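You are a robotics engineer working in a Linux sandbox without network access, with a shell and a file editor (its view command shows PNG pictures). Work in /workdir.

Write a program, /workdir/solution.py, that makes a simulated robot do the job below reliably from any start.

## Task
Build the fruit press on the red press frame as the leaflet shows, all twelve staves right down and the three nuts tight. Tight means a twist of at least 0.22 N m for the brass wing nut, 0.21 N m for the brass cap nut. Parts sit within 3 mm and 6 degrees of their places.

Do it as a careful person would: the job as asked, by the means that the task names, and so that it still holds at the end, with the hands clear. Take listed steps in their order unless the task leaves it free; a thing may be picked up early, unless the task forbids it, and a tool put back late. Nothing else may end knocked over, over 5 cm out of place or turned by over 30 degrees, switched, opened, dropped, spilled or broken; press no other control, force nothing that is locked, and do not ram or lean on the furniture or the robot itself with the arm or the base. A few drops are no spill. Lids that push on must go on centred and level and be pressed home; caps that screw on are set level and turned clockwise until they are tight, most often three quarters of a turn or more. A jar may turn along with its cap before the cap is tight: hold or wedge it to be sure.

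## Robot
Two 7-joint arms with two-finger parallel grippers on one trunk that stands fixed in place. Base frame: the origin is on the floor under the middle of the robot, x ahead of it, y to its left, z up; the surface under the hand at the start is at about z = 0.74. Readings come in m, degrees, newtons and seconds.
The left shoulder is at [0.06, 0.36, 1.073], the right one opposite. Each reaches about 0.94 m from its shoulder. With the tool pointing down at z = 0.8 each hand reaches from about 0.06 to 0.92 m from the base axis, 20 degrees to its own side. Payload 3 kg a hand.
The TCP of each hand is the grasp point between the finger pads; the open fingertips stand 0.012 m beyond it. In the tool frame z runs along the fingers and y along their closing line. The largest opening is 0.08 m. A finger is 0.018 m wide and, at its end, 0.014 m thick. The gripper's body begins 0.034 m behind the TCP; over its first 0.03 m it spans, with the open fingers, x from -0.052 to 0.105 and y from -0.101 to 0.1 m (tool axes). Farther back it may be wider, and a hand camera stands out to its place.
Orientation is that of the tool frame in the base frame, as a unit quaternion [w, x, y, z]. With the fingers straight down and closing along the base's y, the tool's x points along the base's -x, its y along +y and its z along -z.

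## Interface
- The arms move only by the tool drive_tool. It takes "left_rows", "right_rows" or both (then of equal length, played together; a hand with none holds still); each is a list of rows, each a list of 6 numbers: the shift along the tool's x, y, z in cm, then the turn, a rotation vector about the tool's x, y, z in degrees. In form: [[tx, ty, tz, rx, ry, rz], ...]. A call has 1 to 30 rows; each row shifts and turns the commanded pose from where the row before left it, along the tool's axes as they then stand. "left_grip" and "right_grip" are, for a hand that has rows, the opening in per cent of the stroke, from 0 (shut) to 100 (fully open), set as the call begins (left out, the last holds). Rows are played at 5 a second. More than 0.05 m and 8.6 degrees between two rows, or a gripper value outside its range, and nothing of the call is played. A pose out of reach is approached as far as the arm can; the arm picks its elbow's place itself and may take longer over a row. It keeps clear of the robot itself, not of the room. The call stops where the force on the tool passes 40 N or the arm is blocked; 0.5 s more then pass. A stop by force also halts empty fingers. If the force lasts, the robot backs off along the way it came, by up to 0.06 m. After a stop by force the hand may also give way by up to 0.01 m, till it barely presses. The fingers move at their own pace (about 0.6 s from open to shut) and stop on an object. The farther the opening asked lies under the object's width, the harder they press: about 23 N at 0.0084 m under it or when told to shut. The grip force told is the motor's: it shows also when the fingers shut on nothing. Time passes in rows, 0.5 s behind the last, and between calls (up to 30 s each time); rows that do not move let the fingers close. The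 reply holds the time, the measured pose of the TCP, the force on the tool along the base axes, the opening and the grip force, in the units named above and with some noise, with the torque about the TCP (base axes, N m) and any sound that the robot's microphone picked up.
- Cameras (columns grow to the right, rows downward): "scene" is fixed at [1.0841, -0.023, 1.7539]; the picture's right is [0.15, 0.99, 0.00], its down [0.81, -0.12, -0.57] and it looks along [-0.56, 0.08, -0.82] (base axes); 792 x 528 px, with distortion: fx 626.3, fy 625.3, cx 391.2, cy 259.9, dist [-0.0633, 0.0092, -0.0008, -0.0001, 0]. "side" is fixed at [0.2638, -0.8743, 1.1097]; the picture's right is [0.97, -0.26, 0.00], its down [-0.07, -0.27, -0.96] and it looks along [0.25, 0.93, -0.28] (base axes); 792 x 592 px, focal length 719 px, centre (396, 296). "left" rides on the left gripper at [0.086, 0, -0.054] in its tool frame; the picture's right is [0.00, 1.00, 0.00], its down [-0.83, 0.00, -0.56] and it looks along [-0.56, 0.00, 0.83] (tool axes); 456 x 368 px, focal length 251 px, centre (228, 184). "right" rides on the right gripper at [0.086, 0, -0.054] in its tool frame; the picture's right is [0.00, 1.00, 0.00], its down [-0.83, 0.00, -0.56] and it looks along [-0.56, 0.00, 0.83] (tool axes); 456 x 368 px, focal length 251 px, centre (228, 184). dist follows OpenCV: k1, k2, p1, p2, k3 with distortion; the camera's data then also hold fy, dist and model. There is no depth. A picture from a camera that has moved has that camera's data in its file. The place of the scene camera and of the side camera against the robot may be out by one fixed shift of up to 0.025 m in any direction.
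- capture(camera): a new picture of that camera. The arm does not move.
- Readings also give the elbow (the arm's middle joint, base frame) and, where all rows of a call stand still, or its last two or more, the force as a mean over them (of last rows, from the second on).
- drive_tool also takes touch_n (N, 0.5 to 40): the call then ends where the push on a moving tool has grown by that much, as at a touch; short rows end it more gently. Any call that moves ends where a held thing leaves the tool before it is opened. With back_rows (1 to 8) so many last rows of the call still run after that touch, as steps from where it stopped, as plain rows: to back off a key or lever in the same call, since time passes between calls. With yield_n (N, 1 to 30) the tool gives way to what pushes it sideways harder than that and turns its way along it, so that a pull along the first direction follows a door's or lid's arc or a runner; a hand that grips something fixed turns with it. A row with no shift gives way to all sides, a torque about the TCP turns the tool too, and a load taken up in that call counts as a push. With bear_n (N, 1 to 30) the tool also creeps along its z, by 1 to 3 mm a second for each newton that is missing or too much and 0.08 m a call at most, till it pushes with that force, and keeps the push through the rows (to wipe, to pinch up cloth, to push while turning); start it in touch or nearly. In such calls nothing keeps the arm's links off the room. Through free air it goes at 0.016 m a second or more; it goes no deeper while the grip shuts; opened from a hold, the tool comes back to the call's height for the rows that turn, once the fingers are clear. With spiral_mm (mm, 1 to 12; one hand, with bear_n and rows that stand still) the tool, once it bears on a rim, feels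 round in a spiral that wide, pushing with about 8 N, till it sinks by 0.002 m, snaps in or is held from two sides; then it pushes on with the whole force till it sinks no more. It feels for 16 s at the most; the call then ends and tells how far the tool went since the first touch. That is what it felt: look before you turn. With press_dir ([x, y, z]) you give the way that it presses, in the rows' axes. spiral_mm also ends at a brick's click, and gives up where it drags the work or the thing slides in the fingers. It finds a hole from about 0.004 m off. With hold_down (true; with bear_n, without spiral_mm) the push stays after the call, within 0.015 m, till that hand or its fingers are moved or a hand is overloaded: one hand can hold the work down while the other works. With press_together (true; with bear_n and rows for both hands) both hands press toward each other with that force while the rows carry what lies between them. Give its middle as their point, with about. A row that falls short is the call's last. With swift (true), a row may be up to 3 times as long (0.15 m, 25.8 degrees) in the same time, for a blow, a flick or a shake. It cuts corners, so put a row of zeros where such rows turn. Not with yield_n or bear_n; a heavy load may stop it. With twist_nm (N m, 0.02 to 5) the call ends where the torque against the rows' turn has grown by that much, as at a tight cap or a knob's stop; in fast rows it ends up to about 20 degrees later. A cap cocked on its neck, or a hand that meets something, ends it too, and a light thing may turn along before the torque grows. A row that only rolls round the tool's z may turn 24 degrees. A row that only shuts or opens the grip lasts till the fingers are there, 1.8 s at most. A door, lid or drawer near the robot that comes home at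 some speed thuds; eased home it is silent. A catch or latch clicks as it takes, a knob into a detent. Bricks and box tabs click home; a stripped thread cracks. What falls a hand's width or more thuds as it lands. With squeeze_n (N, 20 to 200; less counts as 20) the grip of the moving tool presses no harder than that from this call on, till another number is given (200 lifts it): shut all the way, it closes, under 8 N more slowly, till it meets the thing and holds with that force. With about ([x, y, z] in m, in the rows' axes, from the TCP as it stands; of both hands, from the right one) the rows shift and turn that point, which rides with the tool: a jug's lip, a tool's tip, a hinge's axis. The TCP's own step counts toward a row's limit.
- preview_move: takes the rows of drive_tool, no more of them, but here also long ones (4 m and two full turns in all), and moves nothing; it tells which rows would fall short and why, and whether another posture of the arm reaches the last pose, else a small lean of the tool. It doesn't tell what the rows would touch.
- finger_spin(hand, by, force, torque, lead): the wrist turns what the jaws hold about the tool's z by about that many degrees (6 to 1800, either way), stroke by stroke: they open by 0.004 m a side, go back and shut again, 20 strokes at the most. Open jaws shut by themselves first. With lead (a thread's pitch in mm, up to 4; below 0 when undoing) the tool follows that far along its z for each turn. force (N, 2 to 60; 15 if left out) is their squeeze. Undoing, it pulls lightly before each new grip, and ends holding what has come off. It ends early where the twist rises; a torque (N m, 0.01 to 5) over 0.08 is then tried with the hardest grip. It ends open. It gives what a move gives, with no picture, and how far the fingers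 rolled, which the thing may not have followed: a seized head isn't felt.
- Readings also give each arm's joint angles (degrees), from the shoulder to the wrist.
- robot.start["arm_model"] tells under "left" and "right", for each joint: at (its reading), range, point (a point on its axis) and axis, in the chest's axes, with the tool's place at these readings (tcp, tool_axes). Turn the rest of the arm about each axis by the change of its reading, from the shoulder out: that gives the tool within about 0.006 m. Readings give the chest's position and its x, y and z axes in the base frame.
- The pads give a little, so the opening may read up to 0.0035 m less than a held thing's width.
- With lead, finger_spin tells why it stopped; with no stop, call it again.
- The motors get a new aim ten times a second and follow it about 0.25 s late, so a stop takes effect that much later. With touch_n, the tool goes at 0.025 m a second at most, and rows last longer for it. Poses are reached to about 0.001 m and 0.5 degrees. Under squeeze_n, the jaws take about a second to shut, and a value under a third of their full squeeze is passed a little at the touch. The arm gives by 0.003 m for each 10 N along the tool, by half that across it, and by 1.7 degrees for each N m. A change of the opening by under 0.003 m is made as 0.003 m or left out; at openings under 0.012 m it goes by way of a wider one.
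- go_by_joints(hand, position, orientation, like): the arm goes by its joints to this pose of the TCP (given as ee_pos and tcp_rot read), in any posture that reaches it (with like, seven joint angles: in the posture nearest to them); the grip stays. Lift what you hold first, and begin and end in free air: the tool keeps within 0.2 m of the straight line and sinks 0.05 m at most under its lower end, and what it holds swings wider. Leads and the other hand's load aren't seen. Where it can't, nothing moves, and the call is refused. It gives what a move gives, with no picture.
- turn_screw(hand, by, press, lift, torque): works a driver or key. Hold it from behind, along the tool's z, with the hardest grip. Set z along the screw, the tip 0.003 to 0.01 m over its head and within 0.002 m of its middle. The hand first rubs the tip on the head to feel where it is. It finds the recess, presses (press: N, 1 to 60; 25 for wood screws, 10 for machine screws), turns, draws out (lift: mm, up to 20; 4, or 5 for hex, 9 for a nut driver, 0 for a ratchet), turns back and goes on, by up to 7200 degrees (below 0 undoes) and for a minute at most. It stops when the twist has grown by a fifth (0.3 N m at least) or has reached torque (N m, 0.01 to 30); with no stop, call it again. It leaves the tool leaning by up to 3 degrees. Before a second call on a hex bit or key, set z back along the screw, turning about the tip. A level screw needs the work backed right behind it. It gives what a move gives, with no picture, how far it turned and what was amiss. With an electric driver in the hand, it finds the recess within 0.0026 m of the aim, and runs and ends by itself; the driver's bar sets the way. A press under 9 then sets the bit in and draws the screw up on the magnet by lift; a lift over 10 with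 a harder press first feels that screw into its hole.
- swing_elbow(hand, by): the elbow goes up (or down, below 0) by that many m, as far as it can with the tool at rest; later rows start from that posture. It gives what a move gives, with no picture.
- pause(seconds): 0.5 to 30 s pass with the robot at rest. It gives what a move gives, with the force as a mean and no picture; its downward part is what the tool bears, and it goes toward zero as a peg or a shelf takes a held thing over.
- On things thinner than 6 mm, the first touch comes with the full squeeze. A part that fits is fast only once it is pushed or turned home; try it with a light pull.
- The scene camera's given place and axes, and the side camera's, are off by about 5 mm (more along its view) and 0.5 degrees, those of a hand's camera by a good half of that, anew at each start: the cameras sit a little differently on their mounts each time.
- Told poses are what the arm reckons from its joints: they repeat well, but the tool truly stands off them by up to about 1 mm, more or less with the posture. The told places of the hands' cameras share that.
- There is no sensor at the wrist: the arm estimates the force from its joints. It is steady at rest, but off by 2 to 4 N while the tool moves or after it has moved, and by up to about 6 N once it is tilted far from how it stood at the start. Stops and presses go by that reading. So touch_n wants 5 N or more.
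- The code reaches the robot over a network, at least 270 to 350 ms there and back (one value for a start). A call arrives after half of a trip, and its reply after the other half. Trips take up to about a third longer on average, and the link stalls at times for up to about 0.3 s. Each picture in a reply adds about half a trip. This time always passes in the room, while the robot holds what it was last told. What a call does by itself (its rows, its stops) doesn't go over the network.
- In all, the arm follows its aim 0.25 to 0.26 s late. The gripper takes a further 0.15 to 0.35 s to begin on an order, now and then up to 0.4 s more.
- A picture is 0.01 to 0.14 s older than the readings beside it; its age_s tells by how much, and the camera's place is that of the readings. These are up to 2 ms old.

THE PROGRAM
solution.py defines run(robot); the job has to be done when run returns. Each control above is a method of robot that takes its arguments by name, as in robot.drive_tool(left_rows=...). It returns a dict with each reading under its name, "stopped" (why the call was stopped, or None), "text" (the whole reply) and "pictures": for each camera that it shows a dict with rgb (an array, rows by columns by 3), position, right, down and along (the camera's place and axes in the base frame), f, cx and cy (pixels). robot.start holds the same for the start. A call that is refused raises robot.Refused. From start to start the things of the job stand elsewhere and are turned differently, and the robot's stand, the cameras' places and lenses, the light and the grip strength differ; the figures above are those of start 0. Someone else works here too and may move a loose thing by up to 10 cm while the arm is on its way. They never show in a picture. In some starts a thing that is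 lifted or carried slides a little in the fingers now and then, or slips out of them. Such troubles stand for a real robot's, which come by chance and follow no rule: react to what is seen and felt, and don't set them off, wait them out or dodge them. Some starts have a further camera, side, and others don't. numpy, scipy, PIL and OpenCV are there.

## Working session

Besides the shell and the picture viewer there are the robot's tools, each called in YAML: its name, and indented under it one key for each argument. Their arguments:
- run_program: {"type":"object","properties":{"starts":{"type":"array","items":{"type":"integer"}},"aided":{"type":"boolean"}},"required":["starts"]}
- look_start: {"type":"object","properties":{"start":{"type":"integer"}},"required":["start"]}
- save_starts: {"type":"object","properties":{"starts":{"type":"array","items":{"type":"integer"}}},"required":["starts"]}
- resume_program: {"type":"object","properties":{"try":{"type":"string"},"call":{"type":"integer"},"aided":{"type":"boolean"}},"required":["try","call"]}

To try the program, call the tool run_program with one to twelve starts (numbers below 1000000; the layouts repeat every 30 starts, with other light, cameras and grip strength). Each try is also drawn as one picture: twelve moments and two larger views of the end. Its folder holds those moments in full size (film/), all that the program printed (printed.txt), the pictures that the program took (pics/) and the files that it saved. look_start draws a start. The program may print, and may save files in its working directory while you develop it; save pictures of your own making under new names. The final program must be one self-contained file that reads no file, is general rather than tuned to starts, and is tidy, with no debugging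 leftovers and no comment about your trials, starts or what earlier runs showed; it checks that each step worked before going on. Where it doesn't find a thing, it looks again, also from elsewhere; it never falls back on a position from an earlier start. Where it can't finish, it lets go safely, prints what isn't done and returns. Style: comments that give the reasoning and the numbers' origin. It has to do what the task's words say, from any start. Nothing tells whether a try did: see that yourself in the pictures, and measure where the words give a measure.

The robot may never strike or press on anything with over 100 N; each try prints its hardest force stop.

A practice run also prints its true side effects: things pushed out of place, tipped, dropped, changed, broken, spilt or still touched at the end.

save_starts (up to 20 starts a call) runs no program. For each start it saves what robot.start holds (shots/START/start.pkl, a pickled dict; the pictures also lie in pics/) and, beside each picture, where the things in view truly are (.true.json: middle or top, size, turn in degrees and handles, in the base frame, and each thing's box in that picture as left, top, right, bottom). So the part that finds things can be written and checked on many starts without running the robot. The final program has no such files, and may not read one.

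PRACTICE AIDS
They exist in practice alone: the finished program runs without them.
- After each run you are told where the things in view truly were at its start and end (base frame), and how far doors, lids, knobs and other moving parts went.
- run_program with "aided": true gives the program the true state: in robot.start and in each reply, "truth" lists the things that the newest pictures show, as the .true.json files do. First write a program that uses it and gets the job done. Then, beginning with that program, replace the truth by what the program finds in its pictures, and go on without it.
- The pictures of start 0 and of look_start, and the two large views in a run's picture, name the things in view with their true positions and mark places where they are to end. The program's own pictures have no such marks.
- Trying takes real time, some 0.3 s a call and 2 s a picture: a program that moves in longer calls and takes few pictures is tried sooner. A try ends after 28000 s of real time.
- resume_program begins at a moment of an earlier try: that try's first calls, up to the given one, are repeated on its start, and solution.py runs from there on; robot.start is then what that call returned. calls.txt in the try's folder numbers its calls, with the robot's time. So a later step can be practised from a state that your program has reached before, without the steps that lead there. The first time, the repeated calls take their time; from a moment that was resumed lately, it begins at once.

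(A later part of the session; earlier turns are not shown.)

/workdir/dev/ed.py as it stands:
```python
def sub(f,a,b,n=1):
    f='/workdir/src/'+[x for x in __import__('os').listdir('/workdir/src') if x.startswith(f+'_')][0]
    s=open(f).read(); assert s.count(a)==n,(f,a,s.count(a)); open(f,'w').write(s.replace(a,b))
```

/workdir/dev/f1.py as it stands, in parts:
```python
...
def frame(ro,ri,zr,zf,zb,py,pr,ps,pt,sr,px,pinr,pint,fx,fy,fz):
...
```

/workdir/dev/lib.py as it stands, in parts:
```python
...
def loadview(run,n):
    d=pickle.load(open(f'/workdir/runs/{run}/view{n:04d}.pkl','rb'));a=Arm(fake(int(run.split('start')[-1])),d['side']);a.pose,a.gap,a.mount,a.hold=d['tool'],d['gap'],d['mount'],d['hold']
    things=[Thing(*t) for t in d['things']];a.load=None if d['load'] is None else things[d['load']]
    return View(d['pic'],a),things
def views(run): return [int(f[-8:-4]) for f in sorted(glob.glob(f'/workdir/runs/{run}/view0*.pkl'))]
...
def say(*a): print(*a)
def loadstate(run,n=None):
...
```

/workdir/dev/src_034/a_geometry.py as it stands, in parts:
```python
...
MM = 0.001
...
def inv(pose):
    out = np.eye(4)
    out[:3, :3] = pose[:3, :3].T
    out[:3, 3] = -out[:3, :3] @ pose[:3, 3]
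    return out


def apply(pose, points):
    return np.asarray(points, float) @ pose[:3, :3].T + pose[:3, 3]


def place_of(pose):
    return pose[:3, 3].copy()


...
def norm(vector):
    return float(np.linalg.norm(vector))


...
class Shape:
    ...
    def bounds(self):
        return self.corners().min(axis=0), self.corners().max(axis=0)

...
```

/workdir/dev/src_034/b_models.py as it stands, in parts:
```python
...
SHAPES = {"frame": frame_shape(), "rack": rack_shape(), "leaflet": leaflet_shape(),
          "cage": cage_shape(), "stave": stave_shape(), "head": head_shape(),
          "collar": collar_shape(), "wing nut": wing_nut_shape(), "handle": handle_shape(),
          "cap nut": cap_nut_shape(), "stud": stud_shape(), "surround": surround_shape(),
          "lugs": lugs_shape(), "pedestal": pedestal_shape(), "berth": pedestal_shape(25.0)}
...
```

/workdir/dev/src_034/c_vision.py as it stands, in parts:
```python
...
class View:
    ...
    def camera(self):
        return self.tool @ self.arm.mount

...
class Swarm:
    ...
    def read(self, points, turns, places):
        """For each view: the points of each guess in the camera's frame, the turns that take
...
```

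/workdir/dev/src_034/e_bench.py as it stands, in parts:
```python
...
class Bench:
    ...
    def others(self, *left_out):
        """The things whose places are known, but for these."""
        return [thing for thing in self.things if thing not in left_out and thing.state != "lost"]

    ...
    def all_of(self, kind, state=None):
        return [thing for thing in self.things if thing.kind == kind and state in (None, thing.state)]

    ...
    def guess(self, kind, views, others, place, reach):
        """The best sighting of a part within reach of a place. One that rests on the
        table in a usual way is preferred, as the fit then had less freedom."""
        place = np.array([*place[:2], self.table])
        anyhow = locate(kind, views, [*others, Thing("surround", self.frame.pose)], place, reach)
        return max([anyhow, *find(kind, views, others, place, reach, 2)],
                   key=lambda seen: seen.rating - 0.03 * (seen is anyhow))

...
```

```bash
cd /workdir; sed -n 235,510p src/c_vision.py
```

```text
    """Finds where a camera sits on its hand from the open fingers' pads."""
    pads, pose = pad_shape(view.gap), inv(NOMINAL_MOUNT)
    offsets = lattice(7 * MM, 7 * MM, 15 * MM, step=0.6 * MM)
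    rough = NOMINAL_MOUNT @ shift(*-offsets[view.scan(pads, pose, offsets, [])[0].argmax()])
    fit = Fit([(view, pads, lambda x: inv(rough @ at_mm(*x)), [])], [2.0] * 3, (3, 2, 1.5))
    view.arm.mount = rough @ at_mm(*fit.x)
    return fit.match


def ring(radius, z, count=12, start=0.0):
    return np.column_stack([polygon(radius, count, start), np.full(count, z)])


def spread_out(xs, ys, z):
    return np.array([(x, y, z) for x in xs for y in ys], float)


@dataclasses.dataclass
class Looks:
    """How to spot a kind of part: points (mm) that have its colour and points
    just outside it, the steps of the search, and the ways it may rest. Each
    rest is a pose on the table and the turn after which it looks the same."""
    colour: str
    inside: np.ndarray
    outside: np.ndarray
    step: float
    yaws: range
    rests: tuple
    yaw_step: float = 4.0


UPRIGHT = np.eye(4)
# On its side a wing nut rests on its hub, and can roll 17 degrees onto either wing.
WING_NUT_LYING = at_mm(y=12.0, z=HUB_RADIUS) @ turn(X * 90)
STAVE_LYING = at_mm(x=-STAVE_LENGTH / 2, z=5.0) @ turn(Y * 90)
STAVE_ON_EDGE = at_mm(z=8.0) @ STAVE_LYING @ turn(Z * 90)
CROSS = np.vstack([ring(radius, 10, 4) for radius in (10, 25, 38, 50)])
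LOOKS = {
    "frame": Looks("red", np.vstack([ring(50, 45, 6), ring(98, 55)]), ring(116, 55, 12, 15), 5, range(1),
                   ((UPRIGHT, 360),), 2.0),
    "leaflet": Looks("white", np.vstack([spread_out([0.58 * z], range(-195, 196, 65), z) for z in (15, 70)]),
                     np.vstack([spread_out([-15], range(-195, 196, 65), 0),
                                *(spread_out([0.58 * z], both(235), z) for z in (10, 40, 70))]),
                     8, range(-20, 21, 4), ((UPRIGHT, 360),), 1.0),
    "cage": Looks("black", np.vstack([ring(66, 82), ring(66, 8)]),
                  np.vstack([ring(95, 88), ring(90, 0), ring(20, 44, 4)]), 6, range(1), ((UPRIGHT, 180),), 2.5),
    "head": Looks("red", spread_out(range(-132, 133, 24), both(7), BAR_TOP),
                  np.vstack([spread_out((-120, -60, 60, 120), both(27), BAR_TOP),
                             spread_out(both(152), (-7, 0, 7), BAR_TOP)]), 5, range(0, 180, 4), ((UPRIGHT, 180),), 1.0),
    "stave": Looks("wood", spread_out(range(-52, 53, 13), both(7), 10),
                   np.vstack([spread_out((-45, 0, 45), both(24), 5), spread_out(both(70), both(7), 5)]),
                   4, range(0, 180, 8), ((STAVE_LYING, 180), (STAVE_ON_EDGE, 180)), 2.0),
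    "collar": Looks("white", ring(8, 8), np.vstack([ring(18, 4, 8), ring(0, 8, 3)]), 2, range(1), ((UPRIGHT, 1),)),
    "wing nut": Looks("brass", np.vstack([ring(6, 12, 6), ring(12, 12, 8)]), ring(30, 8, 8), 3, range(1),
                      (*((WING_NUT_LYING @ turn(Z * roll), 360) for roll in (0, -17, 17)), (UPRIGHT, 180)), 10.0),
    "handle": Looks("black", CROSS, np.vstack([ring(radius, 6, 4, 45) for radius in (35, 50)] + [ring(72, 6, 4)]),
                    3, range(0, 90, 7), ((UPRIGHT, 90),), 2.0),
    "cap nut": Looks("brass", np.vstack([ring(4, 22, 4), ring(10, 20, 8)]), ring(24, 12, 8), 3, range(1),
                     ((UPRIGHT, 36),), 9.0),
}


def spot_by_colour(kind, views, others, middle, reach, count):
    """The likeliest places of a part within reach of middle, as upright poses."""
    looks = LOOKS[kind]
    step = looks.step * MM
    corner, cells = middle - (reach, reach, 0), int(2 * reach / step) + 1
    rim = int(np.hypot(*looks.outside[:, :2].T).max() / looks.step) + 2
    tints = [(view.tints[looks.colour] * ~view.cover(view.blockers(others))).astype(np.float32) for view in views]

    @functools.cache
    def level(z):
        return sum(view.from_above(tint, corner + (-rim * step, -rim * step, z), step, (cells + 2 * rim,) * 2)
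                   for view, tint in zip(views, tints))

    def share(points):
        starts = np.round(points[:, :2] / step).astype(int) + rim
        return sum(level(z)[y:y + cells, x:x + cells] for (x, y), z in zip(starts, points[:, 2])) / len(points)

    scores = np.array([share(apply(turn(Z * yaw), looks.inside * MM)) - share(apply(turn(Z * yaw), looks.outside * MM))
                       for yaw in looks.yaws])
    best = scores.max(axis=0)
    peaks = np.argwhere((best == ndimage.maximum_filter(best, 9)) & (best > 0.15))
    peaks = sorted(peaks, key=lambda cell: -best[tuple(cell)])[:count]
    return [flat(*(corner + (column * step, line * step, 0)), looks.yaws[scores[:, line, column].argmax()])
            for line, column in peaks]


LEVEL, FREE = (5, 5, 0.3, 0.1, 0.1, 6), (5, 5, 5, 8, 8, 8)


def refine(thing, views, others, spreads):
    """Fits a thing's pose to pictures; the spreads are along and about the base's axes."""
    start, middle = thing.pose, shift(*thing.middle)

    def pose_of(x):
        return middle @ nudge(x) @ inv(middle) @ start

    fit = Fit([(view, thing.shape, lambda x, back=inv(view.camera): back @ pose_of(x), view.blockers(others))
               for view in views], spreads, (3, 2, 1.5))
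    thing.pose, thing.edges = pose_of(fit.x), fit.match * fit.count / (fit.count + 10)


def by_its_lugs(cage, views, others):
    """But for its lugs the cage looks much the same every 30 degrees, and upside down.
    Gives the pose in which their edges agree clearly best with the pictures."""
    poses = [pose @ turn(Z * yaw) for pose in (cage.pose, cage.upended()) for yaw in range(0, 180, 30)]
    offsets, scores = lattice(MM, MM, 0, step=MM), []
    for pose in poses:
        hiding = [*others, Thing("cage", pose)]
        scans = [view.scan(SHAPES["lugs"], inv(view.camera) @ pose, offsets, view.blockers(hiding)) for view in views]
        scores.append(sum(total.max() for total, _ in scans) / (sum(count for _, count in scans) + 30))
    return poses[np.argmax(scores)] if max(scores) > scores[0] + 0.08 else cage.pose


def sighting(kind, pose, views, others, spreads=LEVEL):
    """A part fitted to pictures from a pose near by, rated from 0 to 1 by its edges and its colour."""
    thing = Thing(kind, pose)
    refine(thing, views, others, spreads)
    if kind == "cage":
        thing.pose = by_its_lugs(thing, views, others)
        refine(thing, views, others, spreads)
    shared, joined = sum(view.overlap(thing, others) for view in views)
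    thing.colour = shared / (joined + 1)
    return thing


def match_edges(kind, views, others, poses, reach, keep=3):
    """Tries poses, each shifted level by up to reach, and fits the best few. Gives
    the best as a Thing, rated from 0 to 1 by its edges and by its colour."""
    nearest = min(norm(place_of(view.camera) - place_of(poses[0])) for view in views)
    level = lattice(reach, reach, 0, step=max(nearest / views[0].lens[0, 0], reach / 12))
    blockers = [view.blockers(others) for view in views]
    tried = []
    for pose in poses:
        scans = [view.scan(SHAPES[kind], inv(view.camera) @ pose, level @ view.camera[:3, :3], hide)
                 for view, hide in zip(views, blockers)]
        score = sum(total for total, _ in scans) / (sum(count for _, count in scans) + 10)
        tried.append((score.max(), shift(*level[score.argmax()]) @ pose))
    found = []
    scores = [-1.0] + [score for score, _ in tried] + [-1.0]
    peaks = [item for item, before, after in zip(tried, scores, scores[2:]) if item[0] >= max(before, after)]
    for _, pose in sorted(peaks, key=lambda item: -item[0])[:keep]:
        found.append(sighting(kind, pose, views, others))
    return max(found, key=lambda thing: thing.rating)


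def best_views(thing, views, others):
    return sorted(views, key=lambda view: -view.share(thing, others) / norm(place_of(view.camera) - thing.middle))[:3]


def recognise(thing, views, others, reach=0.01):
    """A thing as the pictures show it, within reach and 8 degrees of its pose."""
    middle = shift(*thing.middle)
    poses = [middle @ turn(Z * yaw) @ inv(middle) @ thing.pose @ turn(Z * roll)
             for roll in ((0, -17, 17) if thing.on_its_side else (0,)) for yaw in (-8, -4, 0, 4, 8)]
    return match_edges(thing.kind, best_views(thing, views, others), others, poses, reach, 2)


def find(kind, views, others, middle, reach, count=3):
    """Candidates for a part lying on the table round middle, the best first."""
    looks, found = LOOKS[kind], []
    for spot in spot_by_colour(kind, views, others, middle, reach, count):
        showing = best_views(Thing(kind, spot), views, others)
        poses = []
        for rest, period in looks.rests:
            span = period if len(looks.yaws) == 1 else 2 * looks.yaws.step
            poses += [spot @ turn(Z * yaw) @ rest for yaw in np.arange(-span / 2, span / 2, looks.yaw_step)]
        found.append(match_edges(kind, showing, others, poses, (looks.step + 5) * MM, 6 if kind == "cage" else 3))
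    return sorted(found, key=lambda thing: -thing.rating)


class Swarm:
    """Many guesses at the pose of a part that may lie anyhow. Each keeps the best of a
    few random steps, first by colour alone, then by the edges too; the worst die out."""

    def __init__(self, kind, views, others, table):
        self.shape, self.views, self.table = SHAPES[kind], views, table
        self.dice = np.random.default_rng(0)
        self.centre = self.shape.filling().mean(axis=0)
        self.filling = np.float32(self.shape.filling() - self.centre)
        self.maps = []
        for view in views:
            depth, tint, new = view.clues(self.shape, others)
            self.maps.append(np.dstack([depth, new + tint - 1, view.grain]).astype(np.float32))
        self.turns, self.places = np.zeros((0, 3, 3)), np.zeros((0, 3))

    def read(self, points, turns, places):
        """For each view: the points of each guess in the camera's frame, the turns that take
        them there, whether they are in the picture, and the map's values where they show."""
        for view, clues in zip(self.views, self.maps):
            back = inv(view.camera)
            into = np.float32(back[:3, :3] @ turns).transpose(0, 2, 1)
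            local = points @ into + np.float32(apply(back, places))[:, None]
            found = cv2.remap(clues, view.pixels(local).astype(np.float32), None, cv2.INTER_LINEAR)
            yield local, into, found[..., 0] > 0, found[..., 1:] * (local[..., 2:] < found[..., :1] + 2 * MM)

    def score(self, turns, places, by_edges):
        """The unexplained colour that each guess covers, less the other colours, as a mean over
        the views and two blank ones. A low guess is likelier, but none can be in the table."""
        total, count, slim = 0.0, 2.0, np.linalg.inv(np.cov(self.filling.T))
        for local, into, inside, found in self.read(self.filling, turns, places):
            sight = np.einsum("nij,nj->ni", into, local[:, 0] / np.linalg.norm(local[:, 0], axis=1, keepdims=True))
            outline = np.sqrt(3 * np.sum(sight @ slim * sight, axis=1) / np.trace(slim))
            total, count = total + outline * found[..., 0].mean(axis=1), count + inside.mean(axis=1)
        keep = slice(None, None, len(self.shape.points) // 120 + 1)
        points, tangents = np.float32(self.shape.points[keep] - self.centre), np.float32(self.shape.tangents[keep])
        for local, into, _, found in self.read(points, turns, places) if by_edges else ():
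            along = tangents @ into
            x, y = (along[..., k] * local[..., 2] - local[..., k] * along[..., 2] for k in (0, 1))
            total += 2 * np.mean((found[..., 1] * (y * y - x * x) - found[..., 2] * 2 * x * y) / (x * x + y * y + 1e-12), axis=1)
        heights = places[:, 2] - self.table
        sunk = np.maximum(0, -heights - (turns[:, 2] @ points.T).min(axis=1))
        return total / count - heights - sunk / (30 * MM)

    def seed(self, middle, reach):
        """Guesses round the points, on the rays of unexplained pixels, that the views agree on best."""
        points = [middle]
        for view, clues in zip(self.views, self.maps):
            spots = np.argwhere(clues[..., 1] > 0.3)[:, ::-1]
            if len(spots):
                spots = self.dice.choice(spots, 30000 // len(self.views))
                rays = np.column_stack([spots, np.ones(len(spots))]) @ (view.camera[:3, :3] @ np.linalg.inv(view.lens)).T
                heights = self.table + 0.26 * self.dice.random(len(spots)) ** 2
                points.append(place_of(view.camera) + rays * ((heights - view.camera[2, 3]) / rays[:, 2])[:, None])
        points = np.vstack(points)
        points = points[np.linalg.norm((points - middle)[:, :2], axis=1) < reach]
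        readings = list(self.read(np.zeros((1, 3), np.float32), np.tile(np.eye(3), (len(points), 1, 1)), points))
        scores = sum(found[:, 0, 0] for *_, found in readings) / (2 + sum(inside[:, 0] for _, _, inside, _ in readings))
        # One point from each 4 mm cell, so that a large patch doesn't crowd out the rest.
        points = points[np.argsort(-scores)][:max(1, np.sum(scores > 0.15))]
        points = points[np.sort(np.unique(np.round(points / (4 * MM)), axis=0, return_index=True)[1])][:3000]
        self.turns = Rotation.from_quat(self.dice.normal(size=(20000, 4))).as_matrix()
        anchors = self.dice.choice(self.filling, len(self.turns))
        self.places = self.dice.choice(points, len(self.turns)) - np.einsum("nij,nj->ni", self.turns, anchors)

    def climb(self, count, steps, by_edges):
        """Keeps the best count guesses, and tries each size of step (mm, at the part's rim) six times."""
        scores = self.score(self.turns, self.places, by_edges)
        best = np.argsort(-scores)[:count]
        turns, places, scores = self.turns[best], self.places[best], scores[best]
        radii = np.sqrt(np.sum(self.filling ** 2) / len(self.filling) - np.mean(self.filling ** 2, axis=0))
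        for step in np.repeat(steps, 6) * MM:
            noise = self.dice.normal(size=(2, count, 3)) * step * (self.dice.random((2, count, 3)) < 0.5)
            new_turns = turns @ Rotation.from_rotvec(noise[0] / radii).as_matrix()
            new_places = places + np.einsum("nij,nj->ni", turns, noise[1])
            new_scores = self.score(new_turns, new_places, by_edges)
            better = new_scores > scores
            turns[better], places[better], scores[better] = new_turns[better], new_places[better], new_scores[better]
        best = np.argsort(-scores)
        self.turns, self.places = turns[best], places[best]

    def leaders(self, count):
        """The best few poses that differ."""
        poses = []
        for matrix, place in zip(self.turns, self.places):
            pose = from_axes(*matrix.T, place) @ shift(*-self.centre)
            if all(norm(rotvec_of(inv(other) @ pose)) > 10 or norm(place_of(other) - place_of(pose)) > 0.005 for other in poses):
                poses.append(pose)
        return poses[:count]


def locate(kind, views, others, middle, reach):
    """The likeliest pose of a part that may lie anyhow within reach of middle, which is on the table."""
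    swarm = Swarm(kind, views, others, middle[2])
    swarm.seed(middle, reach)
    size = np.sqrt(np.mean(swarm.filling ** 2)) / (10 * MM)
    swarm.climb(1500, np.array([5, 4, 3]) * size, False)
    swarm.climb(600, np.array([3, 2, 1.5, 1]) * size, False)
    swarm.climb(400, (3, 2, 1.5, 1), True)
    swarm.climb(100, (2, 1.5, 1, 0.7, 0.5), True)
    poses = swarm.leaders(5)
    if kind == "cap nut":   # its outline is much the same either way up
        poses += [Thing(kind, pose).upended() for pose in poses]
    return max((sighting(kind, pose, best_views(Thing(kind, pose), views, others), others, FREE) for pose in poses),
               key=lambda thing: thing.rating)
```

```bash
cd /workdir; cat > /tmp/e.py <<'EOF'
exec(open('/workdir/dev/ed.py').read())
sub('c','''        self.dice = np.random.default_rng(0)
''','''        self.racks = [other for other in others if other.kind == "rack"]
        self.dice = np.random.default_rng(0)
''')
sub('c','''    def score(self, turns, places, by_edges):''','''    def in_rack(self, places):
        """The racks' shaded slots look like brass, but no part has its middle in a rack."""
        low, high = SHAPES["rack"].bounds()
        spots = [apply(inv(rack.pose), places)[:, :2] for rack in self.racks]
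        over = sum(np.all((low[:2] < spot) & (spot < high[:2]), axis=1) for spot in spots)
        return over * (places[:, 2] < self.table + high[2])

    def score(self, turns, places, by_edges):''')
sub('c','''        return total / count - heights - sunk / (30 * MM)
''','''        return total / count - heights - sunk / (30 * MM) - self.in_rack(places)
''')
sub('c','''        points = points[np.linalg.norm((points - middle)[:, :2], axis=1) < reach]
''','''        points = points[np.linalg.norm((points - middle)[:, :2], axis=1) < reach]
        points = np.vstack([points[:1], points[self.in_rack(points) == 0]])
''')
EOF
python3 /tmp/e.py; cat > dev/t40.py <<'EOF'
exec(open('/workdir/dev/lib.py').read())
run='034_start85'; s=loadstate(run,459); nut=[t for t in s.all_of('wing nut') if t.state=='loose'][0]; nut.state='lost'
ns=[k for k in views(run) if 462<k<=800]
import re
marks=[int(re.match(r'\[(\d+)',l)[1]) for l in open(f'/workdir/runs/{run}/say.txt') if ' guess wing' in l or ' close ' in l]
# the rounds' views: those that come between a mark and a following first 'guess'
L=[l for l in open(f'/workdir/runs/{run}/say.txt') if (' guess wing' in l or ' close ' in l)]
prev=462
for l in L[:75]:
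    n=int(re.match(r'\[(\d+)',l)[1]); vs=[k for k in views(run) if prev<k<=n]; prev=n
    if ' guess' in l and vs:
        V=[loadview(run,k)[0] for k in vs]; t0=time.time()
        v=V[0]; c=place_of(v.camera); d=v.camera[:3,2]; place=c+d*(s.table-c[2])/d[2]
        g=s.guess('wing nut',V,s.others(nut),place,0.35)
        print(n,len(V),np.round((place-place_of(s.frame.pose))[:2]/MM),'->',np.round((g.middle-place_of(s.frame.pose))/MM),f'{g.edges:.2f}/{g.colour:.2f}','| was',l.split('nut')[1].strip(),round(time.time()-t0),flush=True)
EOF
OMP_NUM_THREADS=1 timeout 570 python3 dev/t40.py
```

```text
473 3 [-143.   39.] -> [ 44. 213.  15.] 0.62/0.36 | was [ -93.1 -217.8 13.8] tilt 98 0.54/0.42 2
504 3 [-120.  148.] -> [ 92. 217.  17.] 0.55/0.35 | was [ 92.4 216.9 16.5] tilt 90 0.54/0.34 2
538 2 [181. 149.] -> [  67. -176.   66.] 0.75/0.24 | was [ 16.3 198.6 10.3] tilt 104 0.86/0.00 2
545 3 [-118.  502.] -> [ -3. 218.  17.] 0.61/0.28 | was [ -2.7 219. 17.1] tilt 93 0.54/0.32 2
580 2 [182. 500.] -> [ 46. 219.  20.] 0.79/0.27 | was [ 46.5 219.2 20.3] tilt 90 0.78/0.25 1
612 3 [-119. -150.] -> [-103.  -16.   12.] 0.63/0.18 | was [ 87.9 -215.2 20.1] tilt 75 0.53/0.33 4
626 2 [ 179. -150.] -> [-98. -30.  31.] 0.75/0.31 | was [-104.5 -15.3 11.8] tilt 0 0.69/0.30 3
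686 16 [  3. 400.] -> [-44. 209.  32.] 0.42/0.20 | was [ 266.2 -702.3 8.5] tilt 90 0.46/0.33 11
709 3 [-104.  -18.] -> [  88. -212.   18.] 0.62/0.32 | was [-100.3 219. 13.2] tilt 106 0.70/0.25 3
757 8 [  4. 401.] -> [-134.  217.   26.] 0.46/0.20 | was [ 90.4 -209.9 13.7] tilt 86 0.68/0.21 6
766 3 [-103.  -16.] -> [-103.  -16.   12.] 0.63/0.18 | was [ 88.3 -218.9 18. ] tilt 105 0.61/0.38 3
799 3 [-119.  151.] -> [ 90. 217.  17.] 0.66/0.33 | was [ 91.6 212.4 15.3] tilt 94 0.64/0.31 2
833 2 [182. 148.] -> [  98. -209.   23.] 0.57/0.26 | was [-38.4 201.2 16.6] tilt 104 0.75/0.04 1
840 3 [-121.  499.] -> [-12. 222.  25.] 0.50/0.22 | was [-11.7 209.5 17.3] tilt 73 0.60/0.29 2
863 2 [177. 501.] -> [ 47. 221.  21.] 0.84/0.26 | was [ 93.6 223.1 23.2] tilt 90 0.72/0.26 1
884 3 [-120. -151.] -> [  89. -213.   15.] 0.52/0.37 | was [ -55.2 -219.5 15.5] tilt 77 0.56/0.31 3
895 2 [ 182. -147.] -> [-104.  -15.   12.] 0.70/0.25 | was [ -73.7 -199.9 15.1] tilt 104 0.84/0.00 3
903 3 [-120. -499.] -> [ -51. -222.   21.] 0.61/0.27 | was [ -46. -208.1 11. ] tilt 111 0.58/0.35 3
932 2 [ 180. -499.] -> [  97. -218.   20.] 0.60/0.27 | was [ 52.3 -217.4 11.7] tilt 52 0.67/0.26 2
```

```bash
cd /workdir; cp dev/src_034/c_vision.py src/c_vision.py; cat > /tmp/e.py <<'EOF'
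exec(open('/workdir/dev/ed.py').read())
sub('c','''        self.dice = np.random.default_rng(0)
''','''        # The racks' shaded slots look like brass, but only a stave goes into them.
        self.racks = [other for other in others if other.kind == "rack" and kind != "stave"]
        self.dice = np.random.default_rng(0)
''')
sub('c','''        sunk = np.maximum(0, -heights - (turns[:, 2] @ points.T).min(axis=1))
''','''        size = SHAPES["rack"].bounds()[1]
        floor = sum(size[2] * np.all(np.abs(apply(inv(rack.pose), places)[:, :2]) < size[:2], axis=1) for rack in self.racks)
        sunk = np.maximum(0, floor - heights - (turns[:, 2] @ points.T).min(axis=1))
''')
sub('c','''but none can be in the table."""''','''but none can be in the table or a rack."""''')
EOF
python3 /tmp/e.py; OMP_NUM_THREADS=1 timeout 570 python3 dev/t40.py
```

```text
473 3 [-143.   39.] -> [  37. -182.   36.] 0.81/0.19 | was [ -93.1 -217.8 13.8] tilt 98 0.54/0.42 2
504 3 [-120.  148.] -> [-134. -212.   37.] 0.54/0.14 | was [ 92.4 216.9 16.5] tilt 90 0.54/0.34 2
538 2 [181. 149.] -> [  61. -194.   60.] 0.70/0.33 | was [ 16.3 198.6 10.3] tilt 104 0.86/0.00 1
545 3 [-118.  502.] -> [ 36. 223.  26.] 0.55/0.20 | was [ -2.7 219. 17.1] tilt 93 0.54/0.32 2
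580 2 [182. 500.] -> [ 46. 219.  40.] 0.51/0.11 | was [ 46.5 219.2 20.3] tilt 90 0.78/0.25 1
612 3 [-119. -150.] -> [-103.  -16.   12.] 0.63/0.18 | was [ 87.9 -215.2 20.1] tilt 75 0.53/0.33 3
626 2 [ 179. -150.] -> [-104.  -16.   12.] 0.69/0.30 | was [-104.5 -15.3 11.8] tilt 0 0.69/0.30 2
686 16 [  3. 400.] -> [ 40. 290. 221.] 0.71/0.00 | was [ 266.2 -702.3 8.5] tilt 90 0.46/0.33 9
709 3 [-104.  -18.] -> [-104.  -16.   12.] 0.64/0.20 | was [-100.3 219. 13.2] tilt 106 0.70/0.25 3
757 8 [  4. 401.] -> [-84. 284. 179.] 0.62/0.17 | was [ 90.4 -209.9 13.7] tilt 86 0.68/0.21 5
766 3 [-103.  -16.] -> [-103.  -16.   12.] 0.63/0.18 | was [ 88.3 -218.9 18. ] tilt 105 0.61/0.38 3
799 3 [-119.  151.] -> [-141. -207.   34.] 0.61/0.27 | was [ 91.6 212.4 15.3] tilt 94 0.64/0.31 2
833 2 [182. 148.] -> [  54. -178.   60.] 0.70/0.29 | was [-38.4 201.2 16.6] tilt 104 0.75/0.04 1
840 3 [-121.  499.] -> [ 65. 240.  38.] 0.69/0.18 | was [-11.7 209.5 17.3] tilt 73 0.60/0.29 1
863 2 [177. 501.] -> [  0. 191.  12.] 0.59/0.17 | was [ 93.6 223.1 23.2] tilt 90 0.72/0.26 1
884 3 [-120. -151.] -> [  6. -42.  42.] 0.75/0.11 | was [ -55.2 -219.5 15.5] tilt 77 0.56/0.31 3
895 2 [ 182. -147.] -> [-104.  -15.   12.] 0.70/0.25 | was [ -73.7 -199.9 15.1] tilt 104 0.84/0.00 2
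903 3 [-120. -499.] -> [-139. -193.   15.] 0.69/0.17 | was [ -46. -208.1 11. ] tilt 111 0.58/0.35 3
932 2 [ 180. -499.] -> [  91. -229.   38.] 0.54/0.18 | was [ 52.3 -217.4 11.7] tilt 52 0.67/0.26 2
```

```bash
cd /workdir && ls src dev | head -80 && wc -l src/*.py && grep -n "rough.colour" src/*.py && cat dev/final.sh dev/build.sh
```

```text
dev:
ba.py
base.py
build.sh
cov.py
crop.py
dry.py
ed.py
ex1.py
ex2.py
ex3.py
ex4.py
ex5.py
ex6.py
ex7.py
ex8.py
f1.json
f1.py
f2.json
f2.py
f3.json
f3.py
f4.py
f5.py
final.sh
geo.py
harness.py
last.sh
layouts.pkl
layouts.py
lib.py
m1.py
ortho.py
res.sh
resmany.sh
sfit.py
sheet.py
show.py
src_026
src_029
src_032
src_033
src_034
src_ctx3
src_ctx4
src_ctx5
src_ctx9a
t1.py
t10.py
t11.py
t12.py
t13.py
t14.py
t15.py
t16.py
t17.py
t18.py
t19.py
t2.py
t20.py
t21.py
t22.py
t23.py
t24.py
t26.py
t27.py
t28.py
t29.py
t3.py
t30.py
t31.py
t32.py
t33.py
t34.py
t35.py
t36.py
t37.py
t38.py
t39.py
t4.py
   231 src/a_geometry.py
   327 src/b_models.py
   514 src/c_vision.py
   240 src/d_arm.py
   311 src/e_bench.py
   224 src/f_grips.py
   472 src/g_hands.py
   213 src/h_press.py
  2532 total
src/e_bench.py:283:            say('guess', thing.kind, (rough.middle - place_of(self.frame.pose)) / MM, f'tilt {tilt_of(rough.pose):.0f} {rough.edges:.2f}/{rough.colour:.2f}')  #DEV
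src/e_bench.py:284:            if rough.rating < 0.33 or rough.colour < 0.2:
cd /workdir; cat src/[a-z]_*.py | grep -v '#DEV$' > solution.py; python3 -m py_compile solution.py && grep -nE "say\(|save\(|mmdeg|DEV" solution.py; wc -l solution.py
cd /workdir; cat src/[a-z]_*.py "$@" > solution.py
```

```bash
cd /workdir && diff -r dev/src_034 src | head -400
```

```text
diff -r dev/src_034/c_vision.py src/c_vision.py
412a413,414
>         # The racks' shaded slots look like brass, but only a stave goes into them.
>         self.racks = [other for other in others if other.kind == "rack" and kind != "stave"]
434c436
<         the views and two blank ones. A low guess is likelier, but none can be in the table."""
---
>         the views and two blank ones. A low guess is likelier, but none can be in the table or a rack."""
447c449,451
<         sunk = np.maximum(0, -heights - (turns[:, 2] @ points.T).min(axis=1))
---
>         size = SHAPES["rack"].bounds()[1]
>         floor = sum(size[2] * np.all(np.abs(apply(inv(rack.pose), places)[:, :2]) < size[:2], axis=1) for rack in self.racks)
>         sunk = np.maximum(0, floor - heights - (turns[:, 2] @ points.T).min(axis=1))
diff -r dev/src_034/f_grips.py src/f_grips.py
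172a173,190
> # Held by the end of its -x arm, the cross handle is a rake that reaches 108 mm beyond the fingers.
> RAKE_GRIPS = [grip for yaw, lean in ((0, 0), (0, -20), (180, 20), (180, 40)) for grip in grips_from_above(
>     -48, finger_drop(lean) + 1, (yaw,), 12.4, 28, price=abs(lean) / 100, lean=lean)]
> 
> 
> def rakings(thing, way, table):
>     """Yields (price, pose) for the handle with the side of its x arm 4 mm behind a part that is to go
>     along way. The arm lies level, to get under the tray, or dips, to get in over a rack; it is just
>     over the table or over the frame's foot. The further its tip is past the part, the surer the push."""
>     along, skin = unit(way), thing.skin
>     place = thing.middle + along * (((skin - thing.middle) @ along).min() - 0.010)
>     for side, dip, past, rise in itertools.product((90, -90), (0, 20, 35), (30, 15, 3, -6), (2, 11)):
>         pose = turn(Z * (np.degrees(np.arctan2(way[1], way[0])) + side)) @ turn(Y * dip) @ at_mm(past - 60, 0, -6)
>         height = rise * MM - Thing("handle", pose).skin[:, 2].min()
>         if height < 0.8 * (skin[:, 2].max() - table) + 0.005:      # any higher, it would ride over the part
>             yield ((30 - past) / 30) ** 2 + height / 0.015, shift(*place[:2], table + height) @ pose
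> 
> 
diff -r dev/src_034/g_hands.py src/g_hands.py
56a57,59
>         # The arm takes up its posture on the way to the hover, so that must have one too.
>         if arm.natural(shift(*HOVER * back) @ pose, swivel) is None:
>             return np.inf
168,169c171,172
<     def plan_dragging(self, thing):
<         """A plan that slides a part along under the shut fingers' tips, to where it has more room."""
---
>     def ways_to_room(self, thing):
>         """Shifts along the table that give a part more room overhead, each with what it gains."""
181a185,189
>         return ways
> 
>     def plan_dragging(self, thing):
>         """A plan that slides a part along under the shut fingers' tips, to where it has more room."""
>         things, ways = self.others(thing), self.ways_to_room(thing)
188a197,218
>     def plan_raking(self, thing, rake):
>         """A plan that gets the handle behind a part, then the shift by which it leaves there
>         and the push that it gives; or None. It comes in and leaves along its own arm."""
>         things, picks, best = self.others(thing, rake), {}, None
>         for hold in RAKE_GRIPS:
>             grips = [dataclasses.replace(hold, pose=turn(Z * about) @ hold.pose) for about in range(0, 360, 90)]
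>             for first, arm, grip in self.reaches(rake, grips, self.others(rake)):
>                 picks.setdefault((arm, id(hold)), (first, arm, grip, hold.pose))
>         pushes = [(price - 40 * gain, pose, way) for gain, way in self.ways_to_room(thing)
>                   for price, pose in rakings(thing, way, self.table)]
>         for price, pose, way in sorted(pushes, key=lambda push: push[0]):
>             if best and price > best[0].total:
>                 break
>             placed, out = Thing("handle", pose), -0.08 * pose[:3, 0]
>             if (clearance(placed.skin, 0.0, things) > 2 * MM and self.passes(placed, things, way)
>                     and self.passes(placed, things, out, 0.2 * Z)):
>                 for first, arm, grip, hold in picks.values():
>                     total = price + first + self.price(arm, pose @ hold, grip.width, things, out / HOVER, way)
>                     if total < (best[0].total if best else np.inf):
>                         best = Plan(arm, grip, pose @ hold @ inv(grip.pose), first, total), out, way
>         return best
> 
193c223
<         that lies badly is first set out, and one that can't be gripped is first dragged."""
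---
>         that lies badly is first set out; one that can't be gripped is first dragged, or else raked."""
209c239
<             else:
---
>             elif not self.rake_out(thing):
227c257
<         moved, back = inv(planned) @ tool, grip.back(tool)
---
>         moved, back, things = inv(planned) @ tool, grip.back(tool), self.others(thing)
229c259,265
<                 or self.price(arm, tool, grip.opening, self.others(thing), back, grip.out, grip.swivel) > plan.first + DEAR):
---
>                 or self.price(arm, tool, grip.opening, things, back, grip.out, grip.swivel) > plan.first + DEAR):
>             return False
>         # The arm has the last word on its posture. The links' balls are some 5 mm too large.
>         joints = arm.solve(tool, arm.joints, 12)
>         if joints is None or clearance(*arm.balls(tool, joints, grip.opening), things) < -0.005:
>             say('posture', arm.joints)  #DEV
>             self.missed += self.trying
231,232c267,268
<         arm.follow(between(arm.pose, shift(*back * 0.03) @ tool, 0.01, 4.0), rest=1)
<         arm.follow(between(arm.pose, tool, 0.005), touch_n=TOUCH)
---
>         if arm.follow(between(arm.pose, shift(*back * 0.03) @ tool, 0.01, 4.0), rest=1):
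>             arm.follow(between(arm.pose, tool, 0.005), touch_n=TOUCH)
273a310,337
> 
>     def rake_out(self, thing):
>         """Pushes a part out from where no finger gets to, if the cross handle is still free
>         for that, and lays the handle back; tells whether there was a way."""
>         rake = self.all_of("handle")[0]
>         raking = thing.kind in (*SMALL, "stave") and rake.state == "loose" and rake.upright and self.plan_raking(thing, rake)
>         if not raking:
>             return False
>         plan, out, way = raking
>         say('rake', thing.kind, (thing.middle - place_of(self.frame.pose)) / MM, 'way', way / MM, 'out', out / MM)  #DEV
>         if self.pick(rake, plan):
>             arm, tool = plan.arm, plan.goal @ plan.grip.pose
>             self.travel(arm, shift(*out + HOVER * Z) @ tool)
>             arm.look()  #DEV
>             passed = [arm.pose]
>             for goal in (shift(*out) @ tool, tool, shift(*way) @ tool):
>                 if not arm.follow(between(arm.pose, goal, 0.005), touch_n=TOUCH):
>                     break
>                 passed.append(goal)
>                 arm.look()  #DEV
>             say('raked', len(passed), arm.force, arm.gap, arm.stopped)  #DEV
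>             for goal in passed[::-1]:
>                 arm.follow(between(arm.pose, goal, 0.012))
>             self.set_down(arm, rake.home)
>             self.missed.append(tool)
>             rake.pose, thing.pose = rake.home, shift(*way) @ thing.pose
>             self.search(thing)
>         return True
diff -r dev/src_034/h_press.py src/h_press.py
28,33c28,33
<                 waiting = self.all_of(kind)
<                 for _ in range(2):
<                     waiting = [thing for thing in waiting
<                                if not self.attempt(self.screw_on if kind in TIGHT else self.put_in, thing)]
<                 if waiting:
<                     return
---
>                 waiting, step = self.all_of(kind), self.screw_on if kind in TIGHT else self.put_in
>                 while waiting:
>                     left = [thing for thing in waiting if not self.attempt(step, thing)]
>                     if left == waiting:
>                         return
>                     waiting = left
```

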